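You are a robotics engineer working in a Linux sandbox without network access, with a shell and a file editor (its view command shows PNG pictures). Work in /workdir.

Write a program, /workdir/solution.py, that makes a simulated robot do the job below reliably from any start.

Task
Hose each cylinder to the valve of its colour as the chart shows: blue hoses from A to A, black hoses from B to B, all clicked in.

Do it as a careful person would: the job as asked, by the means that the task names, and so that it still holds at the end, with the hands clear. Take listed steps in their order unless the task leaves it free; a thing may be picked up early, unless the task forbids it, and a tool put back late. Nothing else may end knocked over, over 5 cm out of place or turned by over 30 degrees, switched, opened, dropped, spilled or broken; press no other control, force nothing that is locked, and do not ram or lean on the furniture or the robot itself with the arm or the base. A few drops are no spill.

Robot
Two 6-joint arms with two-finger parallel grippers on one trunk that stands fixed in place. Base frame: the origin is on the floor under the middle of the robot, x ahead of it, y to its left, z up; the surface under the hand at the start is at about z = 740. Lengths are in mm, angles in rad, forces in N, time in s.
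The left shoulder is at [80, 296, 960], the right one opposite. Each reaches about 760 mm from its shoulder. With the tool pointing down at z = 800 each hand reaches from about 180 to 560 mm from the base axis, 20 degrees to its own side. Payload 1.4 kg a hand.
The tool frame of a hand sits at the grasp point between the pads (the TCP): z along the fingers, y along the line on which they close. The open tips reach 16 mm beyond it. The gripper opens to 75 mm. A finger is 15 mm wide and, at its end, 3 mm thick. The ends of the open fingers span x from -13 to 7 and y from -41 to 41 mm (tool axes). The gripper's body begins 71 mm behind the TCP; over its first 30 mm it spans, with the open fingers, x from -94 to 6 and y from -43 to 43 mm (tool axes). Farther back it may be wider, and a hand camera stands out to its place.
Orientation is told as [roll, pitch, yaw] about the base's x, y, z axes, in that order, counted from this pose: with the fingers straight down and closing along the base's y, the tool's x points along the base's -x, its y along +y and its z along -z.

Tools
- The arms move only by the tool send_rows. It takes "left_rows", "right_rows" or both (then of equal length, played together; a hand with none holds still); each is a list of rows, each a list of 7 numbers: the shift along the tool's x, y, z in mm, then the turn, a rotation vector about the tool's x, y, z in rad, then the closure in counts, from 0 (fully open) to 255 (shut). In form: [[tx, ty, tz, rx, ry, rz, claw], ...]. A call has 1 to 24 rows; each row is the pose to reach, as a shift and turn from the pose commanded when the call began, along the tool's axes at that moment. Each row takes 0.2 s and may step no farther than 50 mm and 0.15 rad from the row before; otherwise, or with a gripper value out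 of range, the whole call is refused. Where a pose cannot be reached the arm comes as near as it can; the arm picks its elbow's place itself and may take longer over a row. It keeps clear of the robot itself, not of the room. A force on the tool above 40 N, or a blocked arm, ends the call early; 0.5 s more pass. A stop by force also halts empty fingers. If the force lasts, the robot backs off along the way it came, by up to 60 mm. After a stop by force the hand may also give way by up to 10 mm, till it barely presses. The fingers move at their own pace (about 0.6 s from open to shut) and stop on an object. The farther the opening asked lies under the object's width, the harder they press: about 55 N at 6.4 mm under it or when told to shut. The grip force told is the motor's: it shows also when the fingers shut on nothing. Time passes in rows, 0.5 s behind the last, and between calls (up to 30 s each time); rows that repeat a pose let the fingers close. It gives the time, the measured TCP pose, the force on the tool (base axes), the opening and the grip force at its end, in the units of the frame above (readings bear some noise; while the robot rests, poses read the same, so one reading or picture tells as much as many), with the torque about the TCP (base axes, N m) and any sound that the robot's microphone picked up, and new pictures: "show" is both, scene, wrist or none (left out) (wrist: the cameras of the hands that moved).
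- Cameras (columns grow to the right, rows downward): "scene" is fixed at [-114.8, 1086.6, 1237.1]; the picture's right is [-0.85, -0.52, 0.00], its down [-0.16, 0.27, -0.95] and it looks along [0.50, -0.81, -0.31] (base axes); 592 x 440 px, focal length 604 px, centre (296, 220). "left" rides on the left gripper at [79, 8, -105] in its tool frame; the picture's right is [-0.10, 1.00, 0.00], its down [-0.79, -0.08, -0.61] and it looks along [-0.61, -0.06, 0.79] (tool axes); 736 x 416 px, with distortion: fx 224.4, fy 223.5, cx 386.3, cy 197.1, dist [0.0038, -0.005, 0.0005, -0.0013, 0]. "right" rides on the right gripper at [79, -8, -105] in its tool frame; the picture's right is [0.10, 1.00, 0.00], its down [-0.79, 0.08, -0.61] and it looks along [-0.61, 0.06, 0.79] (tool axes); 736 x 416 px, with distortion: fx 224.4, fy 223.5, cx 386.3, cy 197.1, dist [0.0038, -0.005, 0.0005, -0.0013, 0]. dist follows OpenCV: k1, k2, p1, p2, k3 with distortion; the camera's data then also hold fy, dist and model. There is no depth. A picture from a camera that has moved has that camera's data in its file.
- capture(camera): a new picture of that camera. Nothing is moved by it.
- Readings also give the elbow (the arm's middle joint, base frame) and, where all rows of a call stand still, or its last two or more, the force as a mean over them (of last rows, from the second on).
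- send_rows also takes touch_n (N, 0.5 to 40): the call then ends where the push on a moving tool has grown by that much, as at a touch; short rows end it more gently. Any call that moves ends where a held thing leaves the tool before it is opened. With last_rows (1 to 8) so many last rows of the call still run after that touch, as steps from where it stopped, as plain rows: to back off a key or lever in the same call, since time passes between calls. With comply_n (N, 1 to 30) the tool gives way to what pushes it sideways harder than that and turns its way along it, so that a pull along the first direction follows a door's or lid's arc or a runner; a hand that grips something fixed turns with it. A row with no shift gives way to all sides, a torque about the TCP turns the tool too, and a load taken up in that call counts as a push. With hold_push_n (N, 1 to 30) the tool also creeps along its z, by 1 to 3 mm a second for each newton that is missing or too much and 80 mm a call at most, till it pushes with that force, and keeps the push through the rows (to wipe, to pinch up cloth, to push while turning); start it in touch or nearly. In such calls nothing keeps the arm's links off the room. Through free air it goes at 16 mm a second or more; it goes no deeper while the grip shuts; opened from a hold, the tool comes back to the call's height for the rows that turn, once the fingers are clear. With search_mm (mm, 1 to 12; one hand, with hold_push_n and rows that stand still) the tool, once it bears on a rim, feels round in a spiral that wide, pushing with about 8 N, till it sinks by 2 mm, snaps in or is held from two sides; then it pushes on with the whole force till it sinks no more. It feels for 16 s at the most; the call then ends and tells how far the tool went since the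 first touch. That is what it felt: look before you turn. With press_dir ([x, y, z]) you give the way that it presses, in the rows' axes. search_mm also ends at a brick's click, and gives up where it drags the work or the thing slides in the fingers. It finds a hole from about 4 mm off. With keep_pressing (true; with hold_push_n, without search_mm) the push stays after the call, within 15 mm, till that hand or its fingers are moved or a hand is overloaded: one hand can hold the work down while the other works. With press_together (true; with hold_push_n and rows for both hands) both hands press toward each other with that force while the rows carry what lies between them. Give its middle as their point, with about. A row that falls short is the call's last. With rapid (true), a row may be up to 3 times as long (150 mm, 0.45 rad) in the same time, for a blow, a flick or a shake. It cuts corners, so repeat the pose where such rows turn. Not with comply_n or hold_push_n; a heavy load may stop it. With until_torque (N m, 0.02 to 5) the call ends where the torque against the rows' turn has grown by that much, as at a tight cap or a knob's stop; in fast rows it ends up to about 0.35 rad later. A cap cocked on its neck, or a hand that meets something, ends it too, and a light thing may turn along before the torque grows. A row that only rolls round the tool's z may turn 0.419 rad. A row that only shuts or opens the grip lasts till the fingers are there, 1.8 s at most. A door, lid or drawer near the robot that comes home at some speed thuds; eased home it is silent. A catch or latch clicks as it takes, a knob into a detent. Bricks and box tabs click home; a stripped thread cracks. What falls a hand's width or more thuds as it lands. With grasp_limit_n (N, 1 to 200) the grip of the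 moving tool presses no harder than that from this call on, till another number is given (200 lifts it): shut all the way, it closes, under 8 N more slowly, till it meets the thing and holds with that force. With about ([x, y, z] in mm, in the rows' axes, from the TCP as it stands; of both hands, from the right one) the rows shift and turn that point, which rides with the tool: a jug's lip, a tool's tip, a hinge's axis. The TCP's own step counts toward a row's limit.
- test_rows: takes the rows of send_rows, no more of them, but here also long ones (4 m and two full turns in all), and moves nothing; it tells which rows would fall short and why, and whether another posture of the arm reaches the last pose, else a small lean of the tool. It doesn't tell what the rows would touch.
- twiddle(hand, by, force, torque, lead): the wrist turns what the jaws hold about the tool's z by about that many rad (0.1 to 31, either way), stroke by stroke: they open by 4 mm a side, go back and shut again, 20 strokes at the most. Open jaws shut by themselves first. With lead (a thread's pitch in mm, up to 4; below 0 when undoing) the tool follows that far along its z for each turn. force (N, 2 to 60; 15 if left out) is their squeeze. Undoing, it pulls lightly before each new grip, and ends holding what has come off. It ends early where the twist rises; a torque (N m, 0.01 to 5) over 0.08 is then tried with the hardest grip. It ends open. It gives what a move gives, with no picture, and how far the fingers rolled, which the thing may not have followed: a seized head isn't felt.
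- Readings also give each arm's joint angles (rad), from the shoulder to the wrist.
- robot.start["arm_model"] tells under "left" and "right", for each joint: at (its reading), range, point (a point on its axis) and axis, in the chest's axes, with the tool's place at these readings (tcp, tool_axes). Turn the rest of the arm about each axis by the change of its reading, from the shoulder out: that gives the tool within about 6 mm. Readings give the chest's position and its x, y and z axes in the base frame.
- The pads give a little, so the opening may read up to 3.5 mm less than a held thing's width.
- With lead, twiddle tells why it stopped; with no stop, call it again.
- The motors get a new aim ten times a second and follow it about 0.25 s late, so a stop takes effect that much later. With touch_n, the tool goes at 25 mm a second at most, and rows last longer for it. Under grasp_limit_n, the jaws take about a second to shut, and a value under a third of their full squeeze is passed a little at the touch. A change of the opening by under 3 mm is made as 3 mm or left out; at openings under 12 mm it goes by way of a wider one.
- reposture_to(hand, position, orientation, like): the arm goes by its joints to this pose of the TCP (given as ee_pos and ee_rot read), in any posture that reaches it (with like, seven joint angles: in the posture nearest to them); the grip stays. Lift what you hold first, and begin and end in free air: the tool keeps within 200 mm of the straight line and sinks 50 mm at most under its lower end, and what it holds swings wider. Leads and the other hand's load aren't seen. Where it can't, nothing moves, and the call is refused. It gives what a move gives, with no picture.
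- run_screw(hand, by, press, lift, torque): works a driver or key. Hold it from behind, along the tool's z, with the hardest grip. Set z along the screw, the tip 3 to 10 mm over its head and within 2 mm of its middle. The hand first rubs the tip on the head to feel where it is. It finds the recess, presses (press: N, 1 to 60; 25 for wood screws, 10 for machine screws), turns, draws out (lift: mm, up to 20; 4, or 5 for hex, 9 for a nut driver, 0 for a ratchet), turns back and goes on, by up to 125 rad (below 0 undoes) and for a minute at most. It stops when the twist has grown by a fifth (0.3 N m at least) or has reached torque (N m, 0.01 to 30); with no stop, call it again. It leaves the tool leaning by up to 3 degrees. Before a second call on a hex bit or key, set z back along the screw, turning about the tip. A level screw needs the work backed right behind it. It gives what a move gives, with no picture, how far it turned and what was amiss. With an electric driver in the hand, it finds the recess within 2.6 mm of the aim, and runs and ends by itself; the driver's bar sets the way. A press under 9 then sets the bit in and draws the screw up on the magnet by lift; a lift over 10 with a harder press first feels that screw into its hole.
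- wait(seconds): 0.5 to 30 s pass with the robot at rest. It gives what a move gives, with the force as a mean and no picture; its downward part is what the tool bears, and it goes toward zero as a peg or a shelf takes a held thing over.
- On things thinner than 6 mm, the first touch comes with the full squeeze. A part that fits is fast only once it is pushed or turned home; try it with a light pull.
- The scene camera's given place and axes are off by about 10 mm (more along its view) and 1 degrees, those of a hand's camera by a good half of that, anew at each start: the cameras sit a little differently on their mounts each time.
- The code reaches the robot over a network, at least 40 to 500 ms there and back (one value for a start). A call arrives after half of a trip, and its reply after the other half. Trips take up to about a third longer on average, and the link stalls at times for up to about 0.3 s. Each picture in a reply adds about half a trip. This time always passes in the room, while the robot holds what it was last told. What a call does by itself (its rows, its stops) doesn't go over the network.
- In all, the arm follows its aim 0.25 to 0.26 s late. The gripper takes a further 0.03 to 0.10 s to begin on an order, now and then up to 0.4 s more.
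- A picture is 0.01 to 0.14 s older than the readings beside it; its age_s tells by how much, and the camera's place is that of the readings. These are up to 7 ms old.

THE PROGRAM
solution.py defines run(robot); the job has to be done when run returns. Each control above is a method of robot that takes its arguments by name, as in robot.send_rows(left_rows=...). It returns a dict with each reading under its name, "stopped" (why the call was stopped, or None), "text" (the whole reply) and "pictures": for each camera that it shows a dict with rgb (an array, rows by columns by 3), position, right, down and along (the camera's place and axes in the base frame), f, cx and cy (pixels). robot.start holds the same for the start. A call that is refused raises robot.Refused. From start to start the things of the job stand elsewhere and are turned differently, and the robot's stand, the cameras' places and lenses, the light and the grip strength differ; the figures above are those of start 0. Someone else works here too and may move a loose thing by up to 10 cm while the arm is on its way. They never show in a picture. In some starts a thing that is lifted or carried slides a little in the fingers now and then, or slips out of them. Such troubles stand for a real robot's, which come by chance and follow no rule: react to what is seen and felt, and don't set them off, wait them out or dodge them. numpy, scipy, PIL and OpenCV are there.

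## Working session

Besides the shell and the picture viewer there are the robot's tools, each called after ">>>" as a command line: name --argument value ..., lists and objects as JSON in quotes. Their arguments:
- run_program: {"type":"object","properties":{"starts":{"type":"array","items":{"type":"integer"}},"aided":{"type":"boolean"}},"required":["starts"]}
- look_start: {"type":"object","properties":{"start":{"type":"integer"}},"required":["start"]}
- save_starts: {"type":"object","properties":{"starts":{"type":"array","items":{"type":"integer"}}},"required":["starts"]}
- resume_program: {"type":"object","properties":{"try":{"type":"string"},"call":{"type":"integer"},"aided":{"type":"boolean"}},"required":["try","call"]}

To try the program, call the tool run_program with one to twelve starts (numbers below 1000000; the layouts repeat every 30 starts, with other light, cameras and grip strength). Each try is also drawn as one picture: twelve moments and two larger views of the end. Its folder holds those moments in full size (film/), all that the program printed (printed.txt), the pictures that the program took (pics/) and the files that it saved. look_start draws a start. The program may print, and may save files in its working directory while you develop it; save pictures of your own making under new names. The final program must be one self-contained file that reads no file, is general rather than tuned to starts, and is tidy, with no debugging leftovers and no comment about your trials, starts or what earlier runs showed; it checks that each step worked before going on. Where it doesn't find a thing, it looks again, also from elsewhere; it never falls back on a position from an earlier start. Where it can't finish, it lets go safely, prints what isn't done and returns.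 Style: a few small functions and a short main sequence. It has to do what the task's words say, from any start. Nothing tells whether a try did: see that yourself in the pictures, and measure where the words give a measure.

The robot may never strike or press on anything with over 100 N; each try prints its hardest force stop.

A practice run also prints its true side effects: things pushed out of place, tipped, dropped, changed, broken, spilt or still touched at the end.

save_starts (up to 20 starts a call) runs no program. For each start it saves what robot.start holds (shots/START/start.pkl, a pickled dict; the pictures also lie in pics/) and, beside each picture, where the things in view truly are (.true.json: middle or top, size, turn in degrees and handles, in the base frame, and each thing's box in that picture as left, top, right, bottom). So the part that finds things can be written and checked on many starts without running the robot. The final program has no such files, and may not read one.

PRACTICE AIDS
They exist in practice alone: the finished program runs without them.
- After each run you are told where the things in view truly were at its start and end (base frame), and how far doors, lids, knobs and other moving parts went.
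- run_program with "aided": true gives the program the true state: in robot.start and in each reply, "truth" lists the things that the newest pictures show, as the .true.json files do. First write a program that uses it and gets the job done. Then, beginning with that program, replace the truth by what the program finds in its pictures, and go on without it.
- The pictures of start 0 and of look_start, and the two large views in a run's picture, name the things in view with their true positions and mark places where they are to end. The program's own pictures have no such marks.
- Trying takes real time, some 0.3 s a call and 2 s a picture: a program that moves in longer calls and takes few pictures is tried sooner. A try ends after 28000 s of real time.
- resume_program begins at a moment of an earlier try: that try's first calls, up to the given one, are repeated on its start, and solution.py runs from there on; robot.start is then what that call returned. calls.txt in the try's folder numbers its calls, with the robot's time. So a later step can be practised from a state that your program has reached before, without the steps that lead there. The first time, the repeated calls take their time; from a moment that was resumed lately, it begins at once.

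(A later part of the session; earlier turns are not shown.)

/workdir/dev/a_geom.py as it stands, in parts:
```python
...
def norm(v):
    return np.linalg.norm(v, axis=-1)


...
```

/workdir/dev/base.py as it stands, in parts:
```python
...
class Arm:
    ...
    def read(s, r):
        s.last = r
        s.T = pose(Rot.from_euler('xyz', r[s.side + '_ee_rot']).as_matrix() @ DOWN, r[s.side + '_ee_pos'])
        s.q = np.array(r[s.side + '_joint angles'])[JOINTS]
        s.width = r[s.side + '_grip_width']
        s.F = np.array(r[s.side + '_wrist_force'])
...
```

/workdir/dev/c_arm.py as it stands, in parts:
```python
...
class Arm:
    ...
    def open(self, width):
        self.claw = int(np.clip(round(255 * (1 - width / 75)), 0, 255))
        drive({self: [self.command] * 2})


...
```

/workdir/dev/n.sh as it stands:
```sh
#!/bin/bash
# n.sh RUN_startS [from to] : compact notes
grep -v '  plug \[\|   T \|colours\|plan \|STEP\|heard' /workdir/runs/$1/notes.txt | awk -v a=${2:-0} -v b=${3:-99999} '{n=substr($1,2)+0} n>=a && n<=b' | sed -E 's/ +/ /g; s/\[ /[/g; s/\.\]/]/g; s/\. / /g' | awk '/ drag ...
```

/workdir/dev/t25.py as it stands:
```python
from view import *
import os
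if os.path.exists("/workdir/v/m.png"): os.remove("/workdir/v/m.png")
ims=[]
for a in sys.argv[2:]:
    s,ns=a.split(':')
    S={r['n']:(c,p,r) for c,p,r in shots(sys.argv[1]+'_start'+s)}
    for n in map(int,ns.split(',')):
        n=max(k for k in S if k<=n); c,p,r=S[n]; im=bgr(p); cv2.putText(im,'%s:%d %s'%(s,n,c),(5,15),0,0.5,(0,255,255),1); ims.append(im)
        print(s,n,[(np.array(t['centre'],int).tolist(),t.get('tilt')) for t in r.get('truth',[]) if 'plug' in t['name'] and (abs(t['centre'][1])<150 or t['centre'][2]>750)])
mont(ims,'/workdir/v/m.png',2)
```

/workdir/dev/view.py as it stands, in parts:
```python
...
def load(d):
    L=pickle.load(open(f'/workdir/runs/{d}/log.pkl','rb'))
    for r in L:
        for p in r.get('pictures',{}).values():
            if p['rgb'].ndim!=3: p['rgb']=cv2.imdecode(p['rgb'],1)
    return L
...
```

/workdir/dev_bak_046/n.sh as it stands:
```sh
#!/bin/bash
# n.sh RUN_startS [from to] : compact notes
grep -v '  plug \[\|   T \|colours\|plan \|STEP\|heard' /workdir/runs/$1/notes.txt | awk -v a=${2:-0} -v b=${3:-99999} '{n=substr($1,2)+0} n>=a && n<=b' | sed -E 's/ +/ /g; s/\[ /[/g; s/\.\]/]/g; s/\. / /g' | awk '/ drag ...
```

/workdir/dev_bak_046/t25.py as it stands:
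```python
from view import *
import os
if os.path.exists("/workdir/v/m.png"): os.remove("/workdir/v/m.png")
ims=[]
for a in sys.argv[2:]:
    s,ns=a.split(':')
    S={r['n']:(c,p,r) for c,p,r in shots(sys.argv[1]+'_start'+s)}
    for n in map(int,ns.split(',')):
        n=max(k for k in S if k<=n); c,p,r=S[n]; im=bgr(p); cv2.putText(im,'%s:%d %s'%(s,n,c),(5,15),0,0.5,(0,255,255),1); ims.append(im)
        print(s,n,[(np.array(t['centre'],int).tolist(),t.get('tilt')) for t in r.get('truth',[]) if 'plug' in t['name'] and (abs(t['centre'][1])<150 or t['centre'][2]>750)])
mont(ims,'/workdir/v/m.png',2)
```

```bash
cd /workdir/dev; cat view.py; ./n.sh 048_start109 340 380; python3 t25.py 048 109:364,365,372,373; ls /workdir/runs/048_start109 /workdir/runs/048_start109/film
```

```text
import pickle, cv2, numpy as np, sys, glob
sys.path.insert(0,'/workdir')
from mont import mont
np.set_printoptions(precision=3, suppress=True, linewidth=220)
def load(d):
    L=pickle.load(open(f'/workdir/runs/{d}/log.pkl','rb'))
    for r in L:
        for p in r.get('pictures',{}).values():
            if p['rgb'].ndim!=3: p['rgb']=cv2.imdecode(p['rgb'],1)
    return L
def shots(d):
    out=[]
    for r in load(d):
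        for c,p in r.get('pictures',{}).items():
            out.append((c,p,r))
    return out
def bgr(p): return np.ascontiguousarray(p['rgb'][:,:,::-1])
def dbg(*a): print(*a)
def keep(*a,**k): pass
class Rb: pass
def offline_arms(G,L,st):
    rb=Rb(); rb.start=dict(L[0]); rb.start['pictures']={s:dict(right=[1,0,0],down=[0,1,0],along=[0,0,1],position=[0,0,0]) for s in('left','right')}
    arms=[G['Arm'](rb,s) for s in('left','right')]
    for a,e,m,q in zip(arms,st['err'],st['mount'],st['q']): a.error=e; a.mount=m; a.q=q
    arms[0].other,arms[1].other=arms[1],arms[0]
    return arms
def crop(rgb,c,w,h,k=2):
    M=np.array([[k,0,-k*(c[0]-w/2)],[0,k,-k*(c[1]-h/2)]],float)
    return cv2.warpAffine(np.ascontiguousarray(np.uint8(np.clip(rgb,0,255))[...,::-1]),M,(int(w*k),int(h*k)),flags=cv2.INTER_CUBIC)
[361 744s] held right [6, 10, 12, 12, 16]
[363 746s] held right [16]
[363 746s] withdraw right 0
[367 748s] held right [18]
[367 748s] withdraw right 0
[371 750s] held right [16]
[371 750s] withdraw right 50
[375 753s] held right [16]
[375 753s] withdraw right -50
[377 753s] MISHAP the right hand is caught in a hose
[378 756s] DONE (0, 10) False
109 364 [([556, 94, 787], 3), ([500, -45, 788], 2), ([444, 94, 788], 3), ([556, -44, 788], 4), ([499, -140, 788], 4), ([556, 41, 788], 6), ([444, -139, 788], 4), ([500, 43, 787], 1)]
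109 365 [([556, 94, 787], 3), ([500, -45, 788], 2), ([444, 94, 788], 3), ([556, -44, 788], 4), ([499, -140, 788], 4), ([556, 41, 788], 6), ([444, -139, 788], 4), ([500, 43, 787], 1)]
109 372 [([556, 94, 787], 3), ([500, -45, 788], 2), ([444, 94, 788], 3), ([556, -44, 788], 4), ([499, -140, 788], 3), ([556, 41, 788], 6), ([444, -139, 788], 4), ([500, 43, 787], 1)]
109 373 [([556, 94, 787], 3), ([500, -45, 788], 2), ([444, 94, 788], 3), ([556, -44, 788], 4), ([499, -140, 788], 3), ([556, 41, 788], 6), ([444, -139, 788], 4), ([500, 43, 787], 1)]
/workdir/runs/048_start109:
calls.txt
film
film.png
log.pkl
notes.txt
pics
printed.txt
solution.py

/workdir/runs/048_start109/film:
00_0s.png
01_42s.png
02_95s.png
03_139s.png
04_221s.png
05_308s.png
06_474s.png
07_650s.png
08_803s.png
09_940s.png
10_1158s.png
11_1292s.png
```

View /workdir/v/m.png

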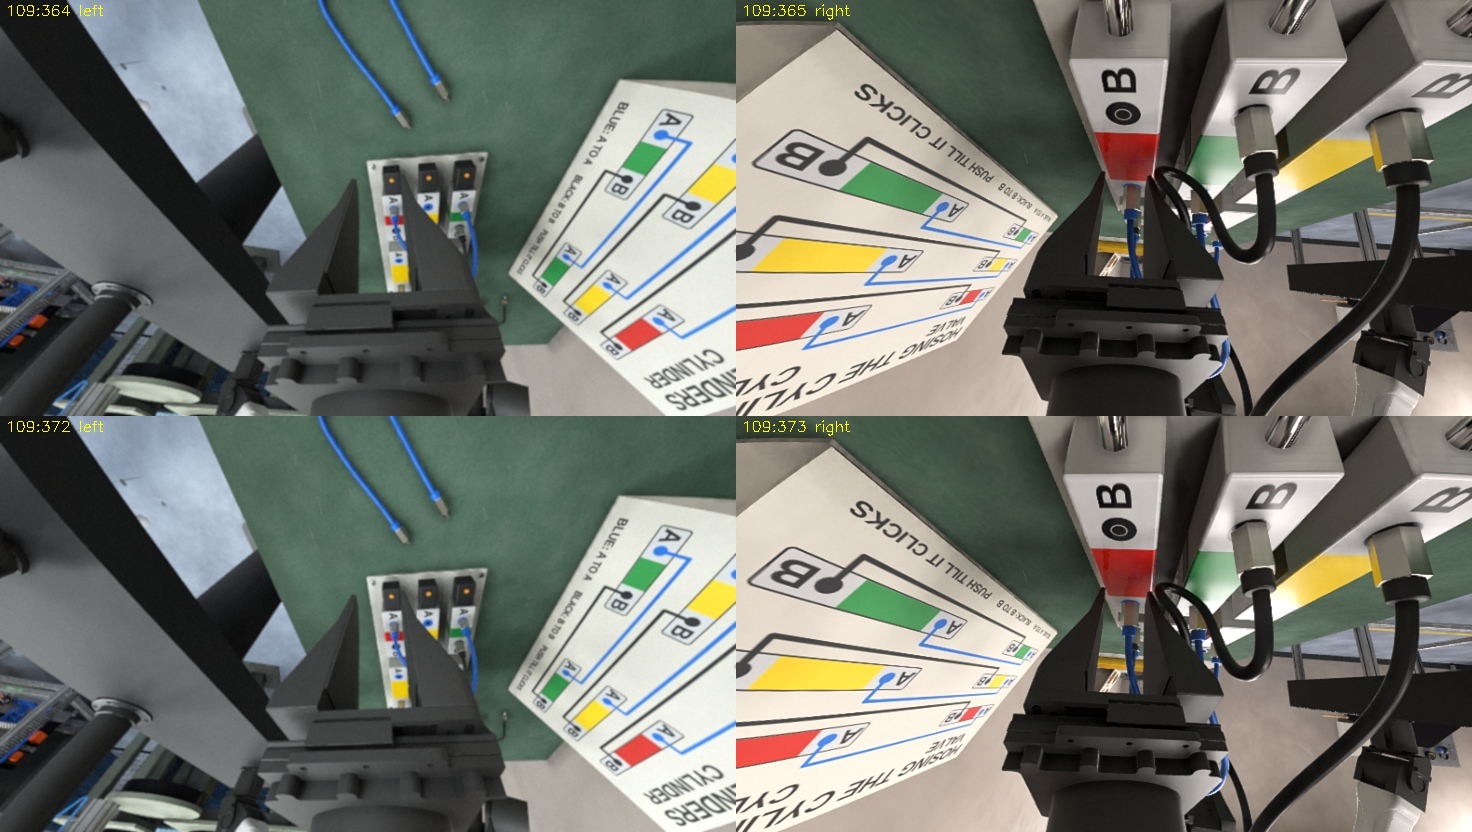

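```bash
cd /workdir/dev; W=200 ./n.sh 048_start109 529 640 | grep -v drag; grep -h -B3 'missed the lying' /workdir/runs/046_*/notes.txt | grep ' pick ' | sed -E 's/ +/ /g' | cut -c1-170; python3 t25.py 048 109:538,555,572,575,590,607
```

```text
[529 970s] DONE (1, 11) True
[543 993s] pinch left [396 397 756] [0.5 0.8 -0.7] 4.4 [-0.2 -1.1 1.7] to [326 407 756]
[561 1020s] pinch left [329 413 756] [0.2 1.8 -0.5] 4.4 [0.5 0.4 3.4] to [406 260 756]
[579 1050s] pick left [418 165 747] clutter 24 0 miss [0.8 -0.1 1.9] 11.8 [-0.6 -0.1 2.2]
[579 1050s] MISHAP the fingers missed the lying plug
[594 1075s] pinch left [393 292 756] [-1 1.4 -0.8] 4.4 [-0.1 0.9 1 ] to [314 338 756]
[611 1102s] pinch left [308 347 756] [-1.4 1.7 -0.9] 4.8 [0.9 0.1 0 ] to [298 491 756]
[627 1128s] pick left [316 297 747] clutter 0 0 miss [-0.7 -0.2 -3.9] 13.7 [-0.1 0.4 0.2]
[631 1141s] TIGHT travel left 14.85 22.13
[492 744s] pick left [311. 354. 747.] clutter 3 0 miss [ 0.2 -0.6 -1.6] 0.0 [-0.9 -0.8 2.5]
[505 764s] pick left [289. 297. 747.] clutter 5 1 miss [-2. -0.8 -0.6] 0.0 [-0.2 1.1 1.3]
[372 841s] pick right [ 342. -255. 747.] clutter 0 0 miss [-2.6 1. 2.6] 12.1 [-3.1 -0.3 5.3]
[153 298s] pick right [ 234. -113. 747.] clutter 14 0 miss [-3.5 -2. 3.8] 12.9 [-1.3 -0.8 4.3]
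[188 360s] pick right [ 329. -263. 747.] clutter 0 0 miss [-0.8 0.3 2. ] 13.3 [-0.3 0.2 3.9]
[262 490s] pick right [ 317. -107. 747.] clutter 1 0 miss [-4.4 -0.4 3. ] 12.6 [-1.5 -1. 4.5]
[630 994s] pick right [ 455. -313. 747.] clutter 3 92 miss [6.7 0.2 5.2] 5.6 [-0.1 0.4 3.5]
109 537 [([556, 94, 787], 3), ([500, -45, 788], 1), ([444, 94, 788], 3), ([556, -44, 788], 4), ([499, -140, 788], 2), ([556, 41, 788], 5), ([444, -139, 788], 4), ([500, 42, 787], 2)]
109 555 [([556, 94, 787], 3), ([500, -45, 788], 1), ([444, 94, 788], 3), ([556, -44, 788], 4), ([499, -140, 788], 2), ([556, 41, 788], 5), ([444, -139, 788], 4), ([500, 42, 787], 2)]
109 571 [([556, 94, 787], 3), ([500, -45, 788], 1), ([444, 94, 788], 3), ([556, -44, 788], 4), ([499, -140, 788], 2), ([556, 41, 788], 5), ([444, -139, 788], 4), ([500, 42, 787], 2)]
109 575 [([556, 94, 787], 3), ([500, -45, 788], 1), ([444, 94, 788], 3), ([556, -44, 788], 4), ([499, -140, 788], 2), ([556, 41, 788], 5), ([444, -139, 788], 4), ([500, 42, 787], 2)]
109 588 [([556, 94, 787], 3), ([500, -45, 788], 1), ([444, 94, 788], 3), ([556, -44, 788], 4), ([499, -140, 788], 2), ([556, 41, 788], 5), ([444, -139, 788], 4), ([500, 42, 787], 2)]
109 606 [([556, 94, 787], 3), ([500, -45, 788], 1), ([444, 94, 788], 3), ([556, -44, 788], 4), ([499, -140, 788], 2), ([556, 41, 788], 5), ([444, -139, 788], 4), ([500, 42, 787], 2)]
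```

View /workdir/v/m.png

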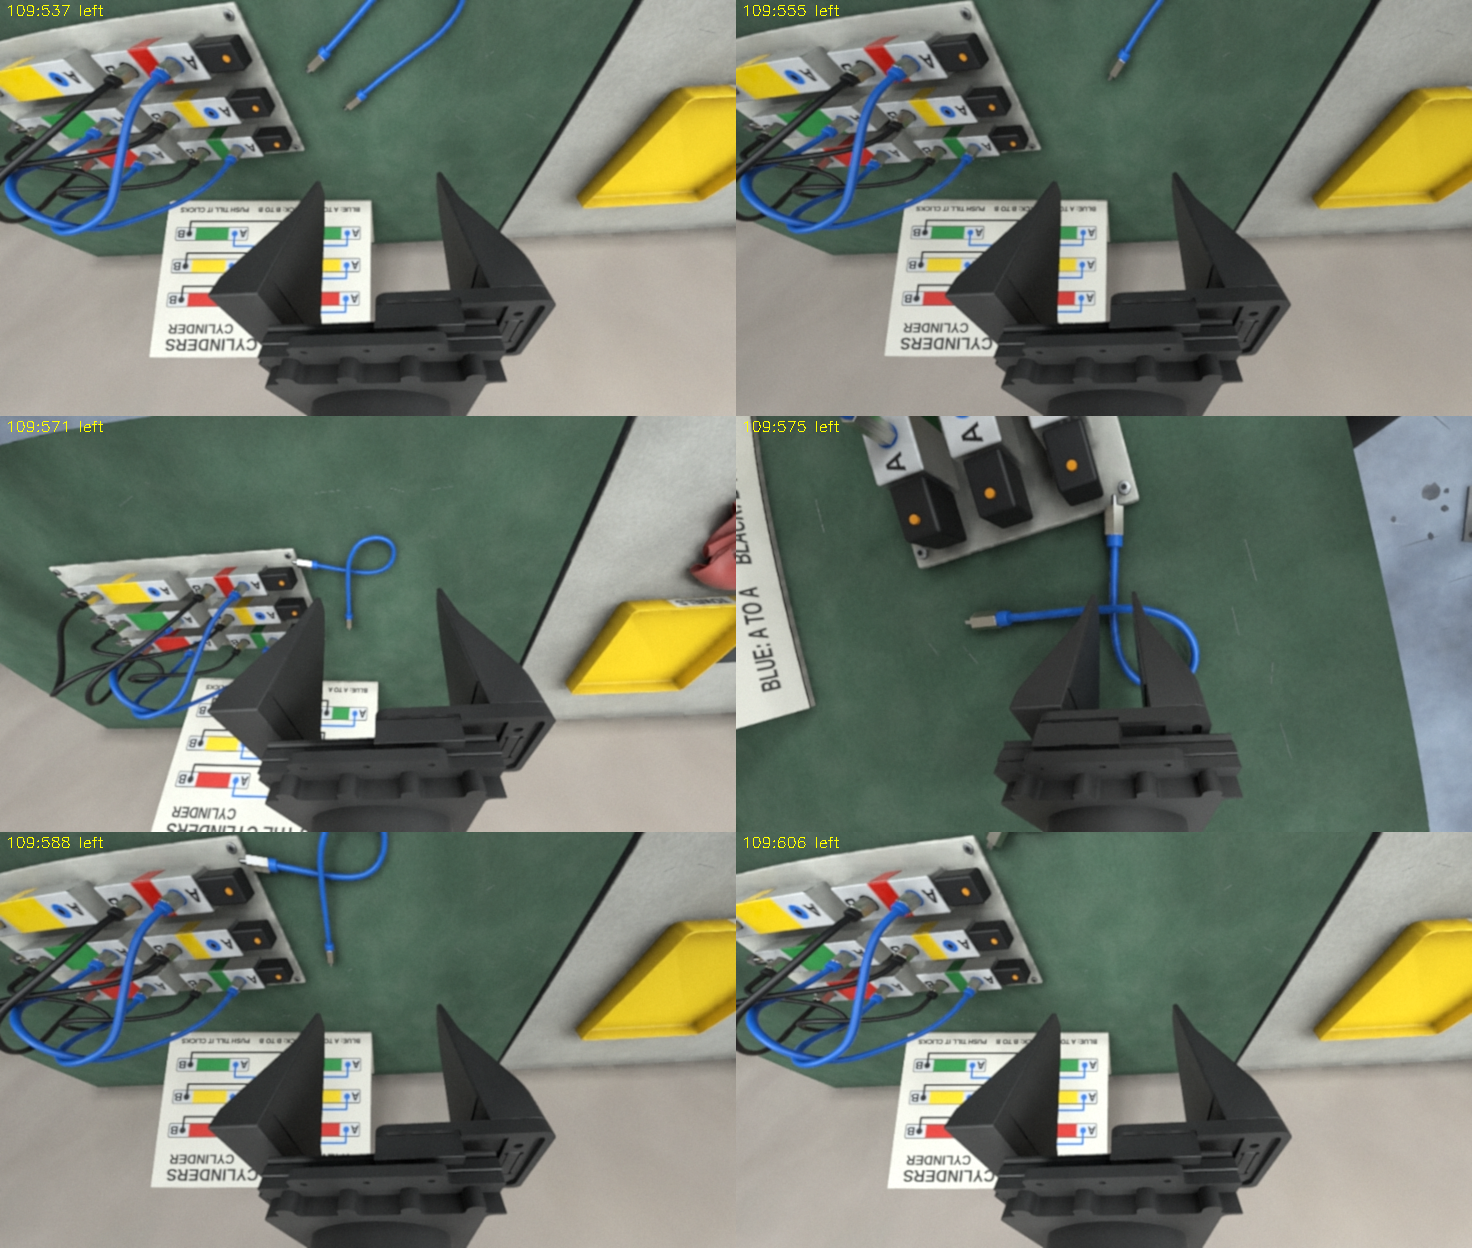

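```bash
cd /workdir/dev; cat > t59.py <<'E'
# traced shape of picked hoses vs outcome
import glob,re,sys,numpy as np
rows=[]
for d in sorted(sum([glob.glob('/workdir/runs/%s_*'%r) for r in sys.argv[1:]],[])):
    plugs=[]; cur=None; dragged=0
    for l in open(d+'/notes.txt'):
        m=re.match(r'\[(\d+) (\d+)s\] (.*)',l)
        if not m: continue
        n,t,b=m.groups(); w=b.split()
        if w[0]=='plug':
            p=np.array(re.search(r'\[(.*?)\]',b).group(1).split(),float); q=re.search(r'clutter (\S+) seen (\S+) alone (\S+) turn (\S+) (\S+)',b).groups()
            if q[4]=='True': plugs.append((p,list(map(float,q[:4]))))
        elif w[0]=='STEP': plugs=[] 
        elif w[0]=='pinch': dragged=1
        elif w[0]=='pick':
            p=np.array(re.search(r'\[(.*?)\]',b).group(1).split(),float)
            c=min(plugs,key=lambda x:np.linalg.norm(x[0]-p)); cur=[d.split('/')[-1].replace('_start',':'),n,dragged,c[1],'']; rows.append(cur); dragged=0
        elif cur and not cur[4]:
            if w[0]=='MISHAP': cur[4]=b[7:40]
            elif w[0]=='drag': cur[4]='ok'
ok=np.array([r[3] for r in rows if r[4]=='ok'])
print(len(ok),'ok; |turn| pct',np.percentile(abs(ok[:,3]),[0,5,25,50,75,95,100]),'alone',np.percentile(ok[:,2],[0,5,25,50]))
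for r in rows:
    if r[4]!='ok': print(*r)
E
python3 t59.py 046 048
```

```text
51 ok; |turn| pct [124.  136.5 165.  170.  175.  183.  196. ] alone [0.39 0.73 0.94 1.  ]
046:102 882 1 [0.0, 1.0, 0.85, -155.0] a move was stopped: stopped in ro
046:71 55 0 [0.0, 1.0, 0.85, -170.0] the fingers missed the free plug
046:71 407 0 [5.0, 1.0, 0.48, -134.0] the fingers missed the free plug
046:71 492 1 [3.0, 1.0, 1.0, -144.0] the fingers missed the lying plug
046:71 505 0 [5.0, 1.0, 1.0, -129.0] the fingers missed the lying plug
046:74 1029 1 [15.0, 1.0, 1.0, -180.0] a move was stopped: stopped in ro
046:81 76 1 [0.0, 0.97, 0.85, 170.0] the fingers missed the free plug
046:81 148 0 [35.0, 1.0, 0.85, -170.0] the free plug was not seen standi
046:81 217 1 [17.0, 1.0, 0.94, -186.0] the free plug was not seen standi
046:81 283 1 [38.0, 1.0, 0.94, -175.0] the free plug was not seen standi
046:81 372 1 [0.0, 1.0, 0.85, -170.0] the fingers missed the lying plug
046:81 405 1 [20.0, 1.0, 0.91, -186.0] 
046:81 501 0 [0.0, 1.0, 0.82, -186.0] a plug slipped out of the right h
046:81 550 1 [45.0, 1.0, 0.64, 165.0] the free plug was not seen standi
046:95 54 0 [0.0, 1.0, 0.94, 175.0] the fingers missed the free plug
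046:95 153 1 [14.0, 1.0, 0.88, -206.0] the fingers missed the lying plug
046:95 188 1 [0.0, 0.85, 0.85, -201.0] the fingers missed the lying plug
046:95 262 1 [178.0, 0.91, 0.79, -211.0] the fingers missed the lying plug
046:96 376 0 [0.0, 1.0, 0.91, 155.0] the free plug was not seen standi
046:96 630 1 [3.0, 0.91, 0.79, 180.0] the fingers missed the lying plug
046:99 60 0 [0.0, 1.0, 0.91, -160.0] the fingers missed the free plug
048:109 579 1 [24.0, 1.0, 0.94, 253.0] the fingers missed the lying plug
```

```bash
cd /workdir/dev; python3 t25.py 046 81:146,215,281,548 71:490,503 >/dev/null
```

```text
(no output)
```

View /workdir/v/m.png

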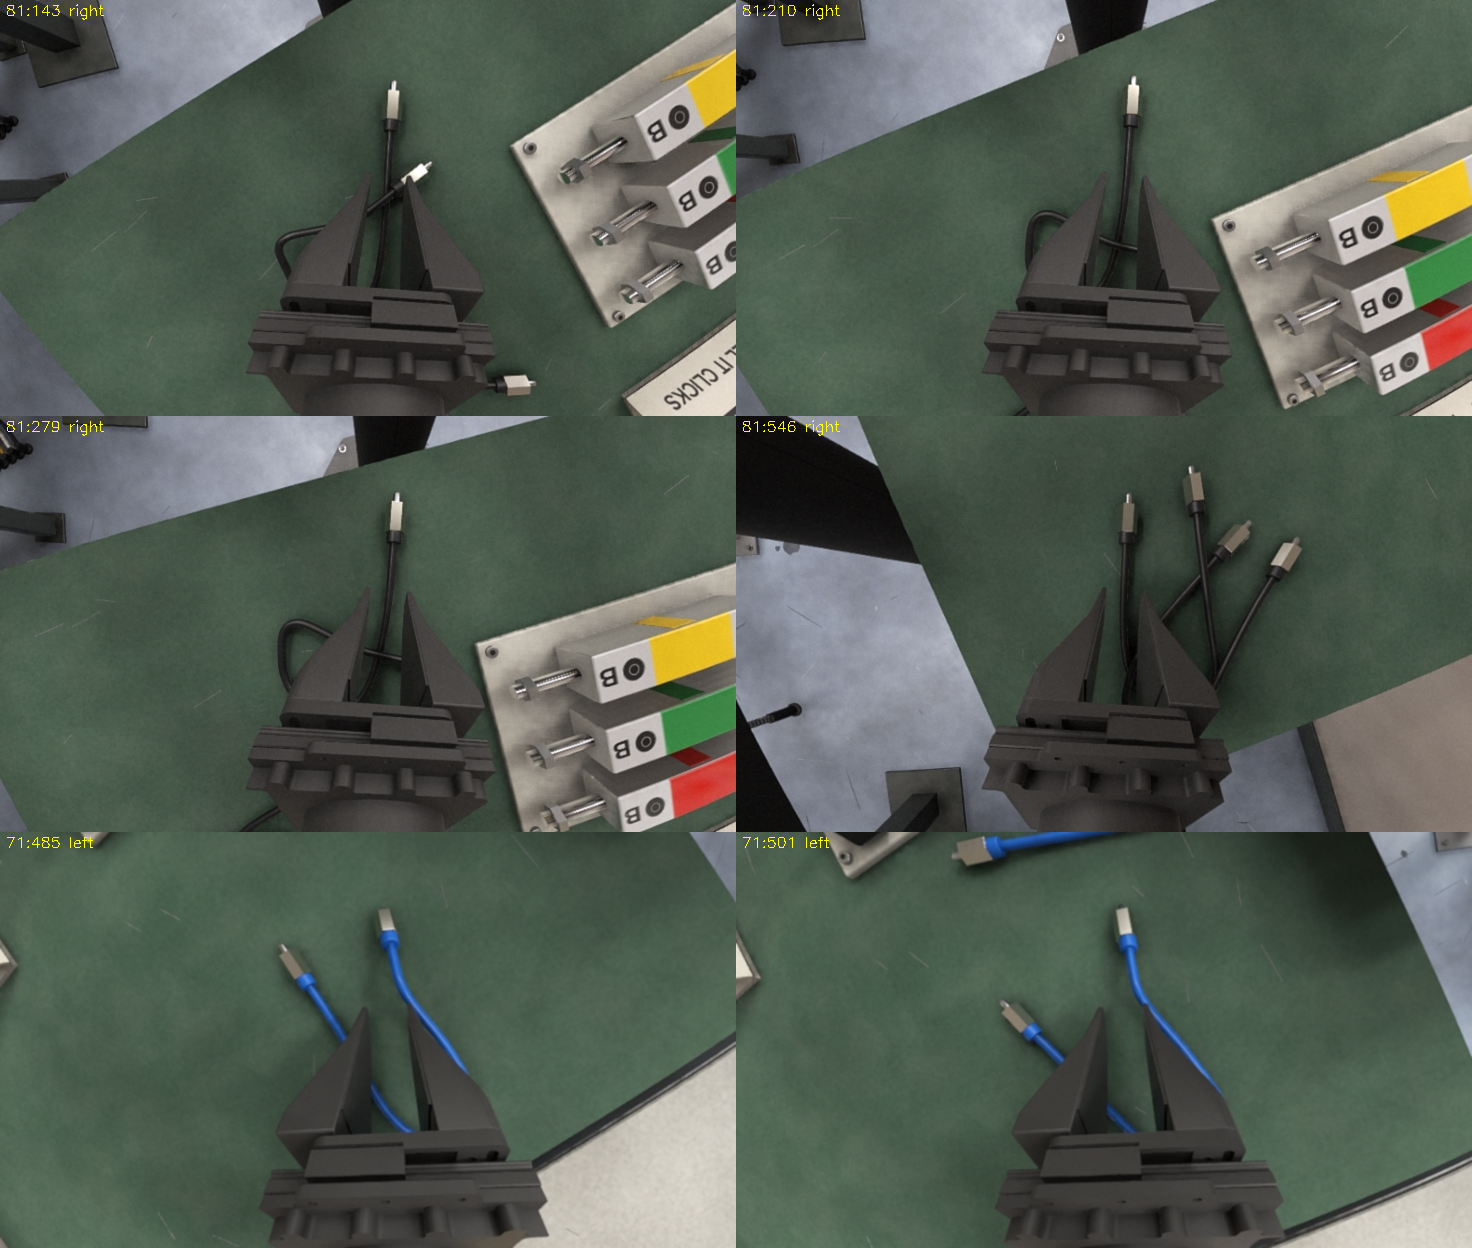

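```bash
cd /workdir/dev; W=170 ./n.sh 046_start81 42 150; W=170 ./n.sh 046_start71 390 492; python3 t25.py 046 81:72,88,113,137 71:402,418,440,462 >/dev/null
```

```text
[42 90s] plate [512.233 103.161 777.91 -0.048] 0.87 17 [0.3, 1.0]
[55 116s] pinch right [273 -260 756] [-1.7 -1.4 -0.5] 4.4 [0.1 0 3.8] to [436 -433 756]
[76 157s] pick right [371 -249 747] clutter 0 0 miss [0.3 -0.4 -3.8] 13.4 [-0.8 0.2 0.4]
[91 195s] standing [(0.69, [331.0, 16.0, 741.0])]
[97 208s] take left [327.9 19.8 739.2] axis [-0.379 -0.146 -0.914] miss [-0.19 0.2 0.57 -0 0 0 ] 0.0
[99 212s] MISHAP the fingers missed the free plug
[113 243s] standing [(0.83, [348.0, 11.0, 740.0])]
[122 258s] take left [347.5 15.4 741.3] axis [-0.076 0.189 -0.979] miss [-0.09 -0.35 0.81 -0 0 0 ] 0.0
[124 262s] MISHAP the fingers missed the free plug
[148 321s] pick right [311 -149 747] clutter 18 0 miss [0.3 0.4 -0.7] 13.6 [-0.8 -0.4 2.2]
[390 554s] DONE (1, 11) True
[407 581s] pick left [206 246 747] clutter 5 0 miss [-0.4 -0.5 -1.7] 13.7 [0 0 2.6]
[408 584s] TIGHT travel left 18.31 25
[422 614s] standing [(0.89, [252.0, -54.0, 741.0]), (0.67, [268.0, -18.0, 741.0])]
[427 623s] take right [252.1 -45.5 736.7] axis [-0.326 -0.195 -0.925] miss [-0.62 -0.51 -0.63 0 -0 -0 ] 0.0
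[429 626s] MISHAP the fingers missed the free plug
[443 653s] standing [(0.94, [239.0, -45.0, 741.0]), (0.78, [245.0, -16.0, 741.0]), (0.67, [271.0, -56.0, 741.0])]
[449 663s] take right [241.9 -48.9 742.3] axis [-0.387 -0.188 -0.903] miss [1.01 -1.18 0.85 0 0 0 ] 0.0
[451 666s] MISHAP the fingers missed the free plug
[473 713s] pinch left [217 350 756] [0.6 -1.6 3.2] 4.5 [-0.7 -1.3 3.1] to [393 500 756]
[492 744s] pick left [311 354 747] clutter 3 0 miss [0.2 -0.6 -1.6] 0.0 [-0.9 -0.8 2.5]
[492 744s] MISHAP the fingers missed the lying plug
```

View /workdir/v/m.png

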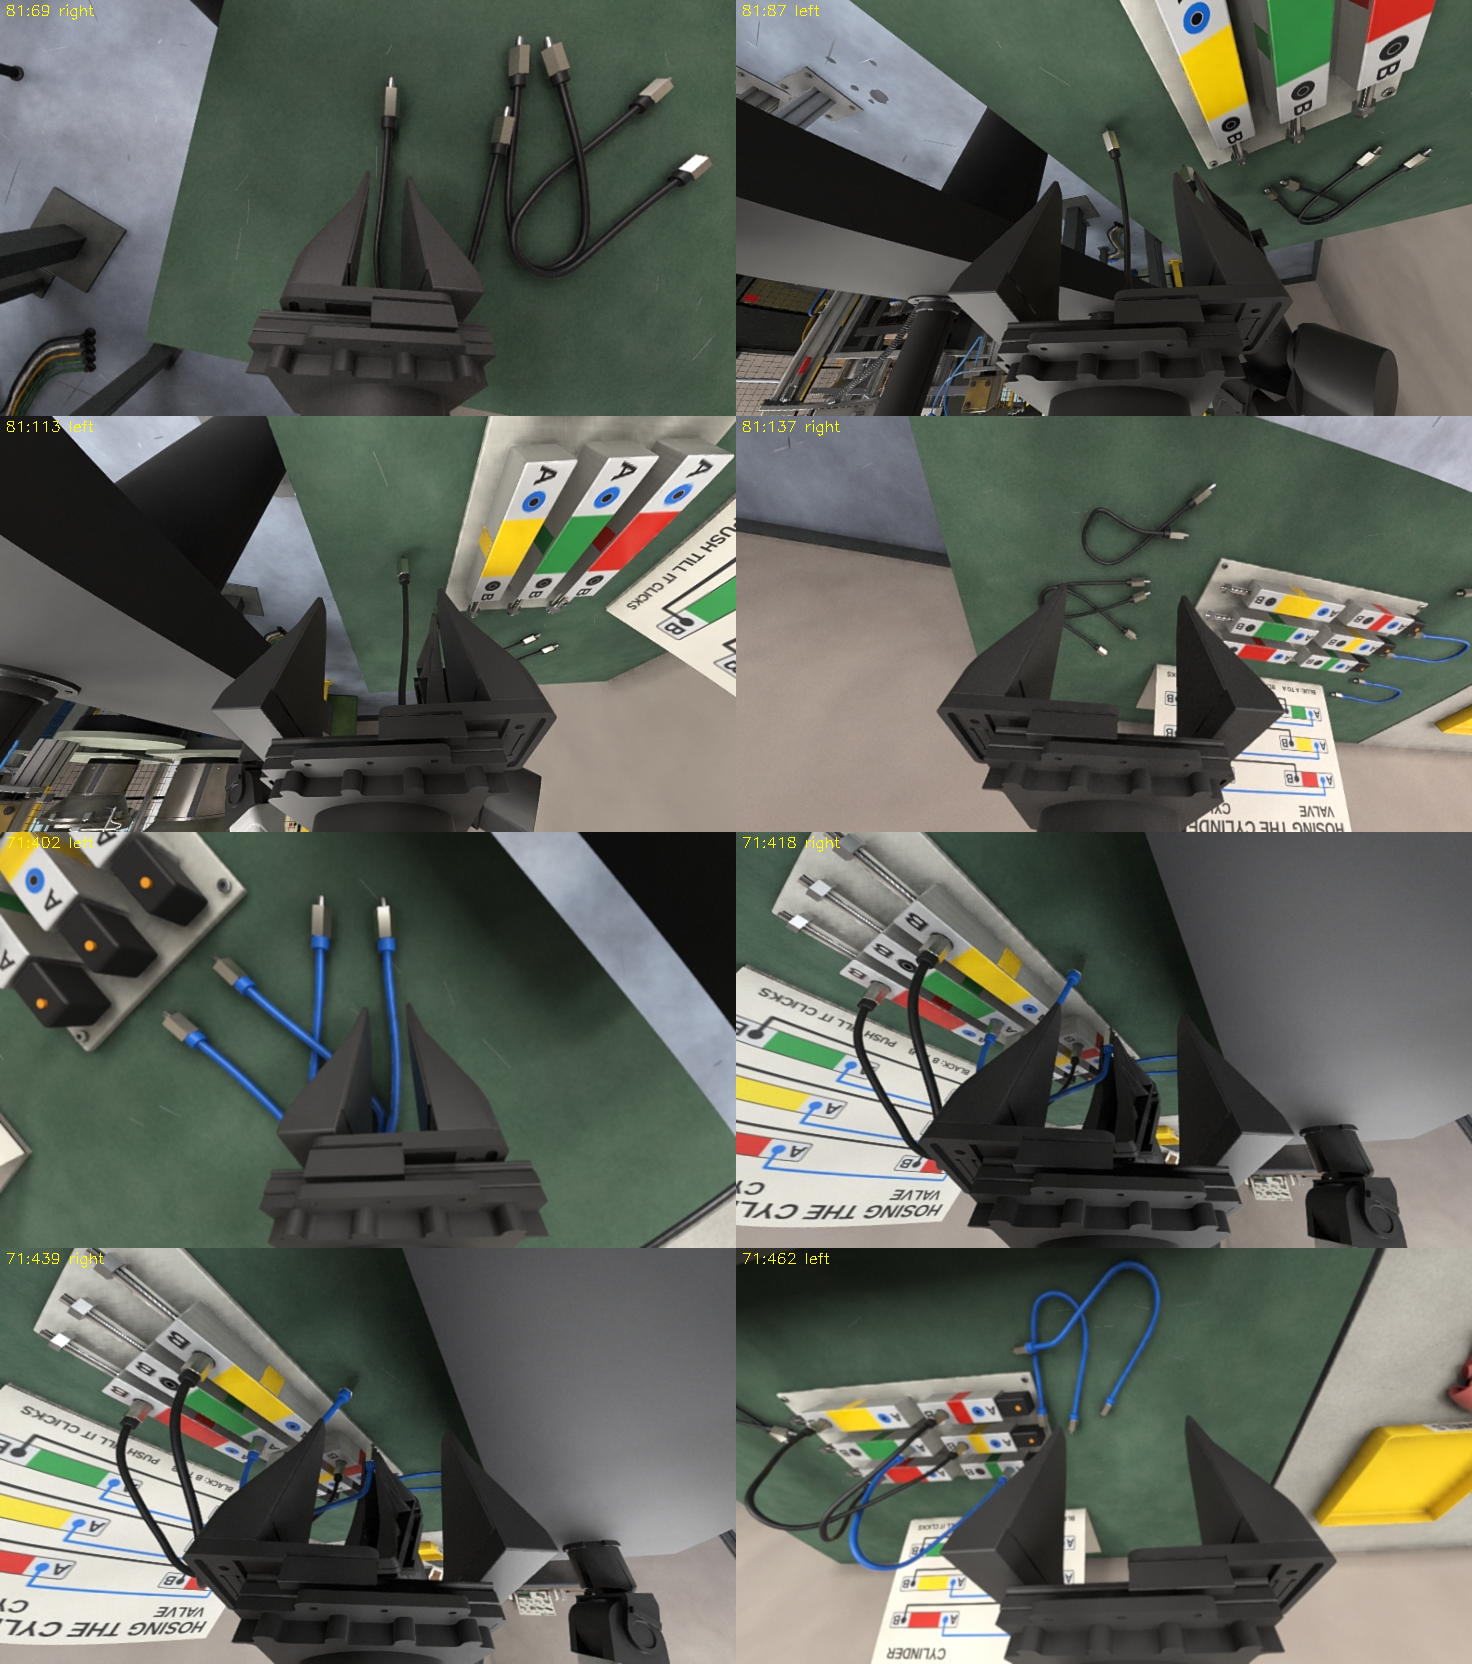

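```bash
cd /workdir/dev; cat t55.py | head -40; grep -n 'TAKE_SLANT, TAKE_DEPTH =\|lifted' /workdir/runs/047_start92/solution.py | head -5; for s in "92 322 390" "99 799 870" "74 790 862"; do set -- $s; grep -v '  plug \[' /workdir/runs/047_start$1/notes.txt | awk -v a=$2 -v b=$3 '{n=substr($1,2)+0} n>=a && n<=b' | sed -E 's/ +/ /g' | grep -v drag | cut -c1-220; done
```

```text
# standing estimate minus truth (along the taker's heading), and the plate's offset, vs seated offset
import pickle,sys,glob,re,numpy as np
np.set_printoptions(precision=1,suppress=True)
A=[]
for d in sorted(glob.glob('/workdir/runs/%s_*'%sys.argv[1])):
    L=pickle.load(open(d+'/log.pkl','rb'))
    truth={r['n']:r['truth'] for r in L if r.get('truth')}
    place=[r for r in L if r.get('tag')=='cal'][0]['st']['place']
    names={t['name'] for T in truth.values() for t in T}
    pl=[t for T in truth.values() for t in T if 'plate' in t['name'] or 'board' in t['name']]
    last=None; nh=0
    for l in open(d+'/notes.txt'):
        m=re.match(r'\[(\d+) \d+s\] (.*)',l)
        if not m: continue
        w=m[2].replace('[',' ').replace(']',' ').split(); n=int(m[1])
        if w[0]=='DONE': nh+=1
        if w[0]=='take':
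            tip=np.array(w[2:5],float); ax=np.array(w[6:9],float); c=tip-19*ax
            k=max(k for k in truth if k<n)
            t=min((t for t in truth[k] if 'plug' in t['name']),key=lambda t:np.linalg.norm(t['centre']-c))
            last=(w[1],c-t['centre'],t['tilt'],np.degrees(np.arccos(-ax[2])),t['centre'][2])
        if w[0]=='pulse' and last and w[1]==last[0]:
            s=-1 if w[1]=='left' else 1
            e=last[1]-[0,0,0]
            if nh<3: print(d.split('start')[1],n,w[1][0],'est-true',e,'fwd %.1f'%(s*e[1]),'plate',(place[:2]).round(),'tilt',last[2],round(last[3]),'z',last[4],'seat',w[3],w[5])
            last=None
print(names)
905:TAKE_SLANT, TAKE_DEPTH = np.radians(59), 10.0  # at less slant the gripper's body would push the hose away
939:    def lifted(plug):
943:        return [lifted(plug) / 1.2, (arm.sign * plug[1, 0] - STANDING_TILT) / 0.01]
947:        dbg('  lifted', lifted(plug))
948:        if abs(lifted(plug)) < 9 and norm((plug - arm.other.tool)[:2, 3]) > 40:
[322 435s] DONE (8, 6) False
[322 435s] STEP (5, 3) black []
[337 465s] pick right [ 466. -306. 747.] clutter 5 0 miss [-5.6 -4.7 -4.2] 13.3 [0.3 0.3 2.3]
[338 469s] STEP (5, 3) black ['right']
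[352 503s] standing [(0.93, [226.0, 5.0, 741.0]), (0.78, [221.0, -24.0, 741.0])]
[352 503s] T ([456, 42, 788], 5) ([400, -139, 788], 3)
[352 503s] lifted 0.56
[360 516s] >> left hand out of reach, approached as far as the arm can: row 1 (row 1: the arm would meet the robot's body; short by 12.0 mm and 0.052 rad)
[361 517s] take left [215.7 2.1 737.1] axis [ 0.146 0.207 -0.967] miss [-1.88 4.69 0.25 -0.02 -0. 0.01] 0.0
[363 520s] MISHAP the fingers missed the free plug
[365 524s] STEP (5, 3) black ['right']
[376 549s] >> left hand out of reach, approached as far as the arm can: row 1 (row 1: the arm would meet the robot's body; short by 9.0 mm and 0.122 rad)
[377 549s] standing [(0.92, [216.0, -3.0, 741.0]), (0.75, [206.0, -2.0, 741.0]), (0.72, [223.0, 18.0, 741.0])]
[377 549s] T ([456, 42, 788], 5) ([400, -139, 788], 3)
[377 549s] lifted 1.86
[382 558s] >> left hand out of reach, approached as far as the arm can: row 2 (row 2: the arm would meet the robot's body; short by 3.0 mm and 0.0 rad)
[383 559s] >> left hand out of reach, approached as far as the arm can: row 1 (row 1: the arm would meet the robot's body; short by 3.0 mm and 0.0 rad)
[384 560s] take left [213.4 -8.1 742. ] axis [ 0.095 0.178 -0.979] miss [-2.37 1.53 -1.93 -0.01 -0.01 0. ] 13.3
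[384 560s] STEP (5, 3) black ['left', 'right']
[799 1220s] DONE (8, 6) False
[799 1220s] STEP (5, 3) black []
[816 1249s] pick right [ 361. -310. 747.] clutter 0 0 miss [ 4. -0. -4.2] 13.5 [-0.4 0.4 3.7]
[817 1253s] STEP (5, 3) black ['right']
[831 1286s] standing [(0.86, [319.0, -1.0, 741.0]), (0.7, [313.0, -42.0, 741.0])]
[831 1286s] T ([385, -46, 785], 0) ([323, -18, 758], 14) ([556, 42, 788], 4) ([499, -140, 788], 3)
[831 1286s] lifted 0.74
[839 1299s] take left [317.4 -8.5 738.7] axis [ 0.084 0.198 -0.976] miss [ 1.12 -2.62 -0.03 0.01 0.01 -0.01] 0.0
[841 1304s] MISHAP the fingers missed the free plug
[843 1308s] STEP (5, 3) black ['right']
[855 1334s] standing [(0.84, [319.0, 1.0, 741.0]), (0.72, [311.0, -40.0, 741.0])]
[855 1334s] T ([383, -45, 786], 0) ([321, -18, 758], 14) ([556, 42, 788], 4) ([499, -140, 788], 3)
[855 1334s] lifted 1.17
[865 1350s] take left [317.5 -9.7 740.1] axis [ 0.098 0.186 -0.978] miss [-0.69 0.38 0.53 0. -0. -0. ] 0.0
[867 1354s] MISHAP the fingers missed the free plug
[791 1154s] STEP (5, 3) black []
[807 1178s] pick right [ 340. -312. 747.] clutter 11 0 miss [-6.3 -6. -1.6] 13.4 [0.6 1.1 1.3]
[808 1182s] STEP (5, 3) black ['right']
[823 1214s] standing [(0.91, [265.0, -3.0, 741.0]), (0.68, [267.0, -36.0, 741.0])]
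[823 1214s] T ([277, -13, 758], 14) ([211, -45, 781], 4)
[823 1214s] lifted 5.01
[833 1229s] take left [219.4 24.4 712.5] axis [-0.279 0.295 -0.914] miss [ 18.44 -12.74 3.9 0.03 0.04 -0.03] 0.0
[835 1233s] MISHAP the fingers missed the free plug
[837 1237s] STEP (5, 3) black ['right']
[850 1264s] standing [(0.92, [268.0, 5.0, 741.0]), (0.71, [257.0, -26.0, 741.0])]
[850 1264s] T ([277, -13, 758], 15) ([210, -45, 781], 4)
[850 1264s] lifted 2.61
[860 1279s] >> stopped in row 2 (left hand): the force on the tool passed its limit at 40 N (the readings are from after the stop); the commanded pose is now the measured one
[860 1279s] MISHAP a move was stopped: stopped in row 2 (left hand): the force on the tool passed its limit at 40 N (the readings are from after the stop); the commanded pose is now the measured one
```

```bash
cd /workdir/dev; cat > t60.py <<'E'
# did anything but hoses move during runs?
import pickle,sys,glob,numpy as np
from collections import defaultdict
for d in sorted(sum([glob.glob('/workdir/runs/%s_*'%r) for r in sys.argv[1:]],[])):
    L=pickle.load(open(d+'/log.pkl','rb')); P=defaultdict(list)
    for r in L:
        for t in r.get('truth') or []:
            if 'hose' not in t['name']: P[t['name']].append(t.get('centre',t.get('top')))
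    print(d.split('/')[-1],{k:len(np.unique(np.round(np.array(v)/4),axis=0)) for k,v in P.items()})
E
python3 t60.py 046 | cut -c1-260
```

```text
046_start102 {}
046_start105 {}
046_start109 {}
046_start113 {}
046_start68 {}
046_start71 {}
046_start74 {}
046_start81 {}
046_start92 {}
046_start95 {}
046_start96 {}
046_start99 {}
```

```bash
cd /workdir; ls shots | head -40 | tr '\n' ' '; ls shots/1 shots/1/pics; python3 - <<'E'
import json,glob
f=sorted(glob.glob('/workdir/shots/1/pics/*scene*.true.json'))[0]
print(open(f).read()[:1500])
E
cat runs/048_start109/printed.txt | head -30
```

```text
0 1 10 11 12 13 14 15 16 17 18 19 2 20 21 22 23 24 25 26 27 28 29 3 4 5 6 7 8 9 shots/1:
pics
start.pkl

shots/1/pics:
000_left.json
000_left.png
000_left.true.json
000_right.json
000_right.png
000_right.true.json
000_scene.json
000_scene.png
000_scene.true.json
{"time_s": 0.0, "things": [{"name": "blue air hose", "centre": [343.0, 220.0, 750.0], "corners": [[345.0, 134.0, 747.0], [388.0, 260.0, 755.0], [334.0, 281.0, 751.0], [287.0, 156.0, 746.0]], "top_z": 756.0, "box": [249, 195, 276, 219]}, {"name": "blue hose plug", "centre": [282.0, 140.0, 746.0], "size": [15.0, 13.0, 38.0], "yaw": -20.0, "tilt": 90, "foot_top_z": [740.0, 753.0], "box": [245, 218, 251, 226]}, {"name": "blue hose plug", "centre": [340.0, 119.0, 747.0], "size": [15.0, 13.0, 38.0], "yaw": -20.0, "tilt": 90, "foot_top_z": [740.0, 753.0], "box": [265, 219, 271, 227]}, {"name": "blue air hose", "centre": [340.0, 312.0, 744.0], "corners": [[334.0, 225.0, 746.0], [393.0, 243.0, 746.0], [344.0, 375.0, 743.0], [300.0, 364.0, 743.0]], "top_z": 746.0, "box": [240, 185, 274, 206]}, {"name": "blue hose plug", "centre": [338.0, 209.0, 746.0], "size": [15.0, 13.0, 38.0], "yaw": 17.0, "tilt": 90, "foot_top_z": [740.0, 753.0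], "box": [257, 205, 265, 212]}, {"name": "blue hose plug", "centre": [398.0, 227.0, 746.0], "size": [15.0, 13.0, 38.0], "yaw": 17.0, "tilt": 90, "foot_top_z": [740.0, 753.0]}, {"name": "blue air hose", "centre": [576.0, 342.0, 744.0], "corners": [[550.0, 259.0, 746.0], [611.0, 263.0, 746.0], [594.0, 403.0, 743.0], [549.0, 402.0, 743.0]], "top_z": 746.0, "box": [309, 173, 336, 192]}, {"name": "blue hose plug", "centre": [550.0, 242.0, 746.0], "size": [15.0, 13.0, 38.0], "yaw": 3.0, "tilt": 90, "foot_top_z": [740.0, 753.0]}, {"name": "blue hose plug", "centre"
```

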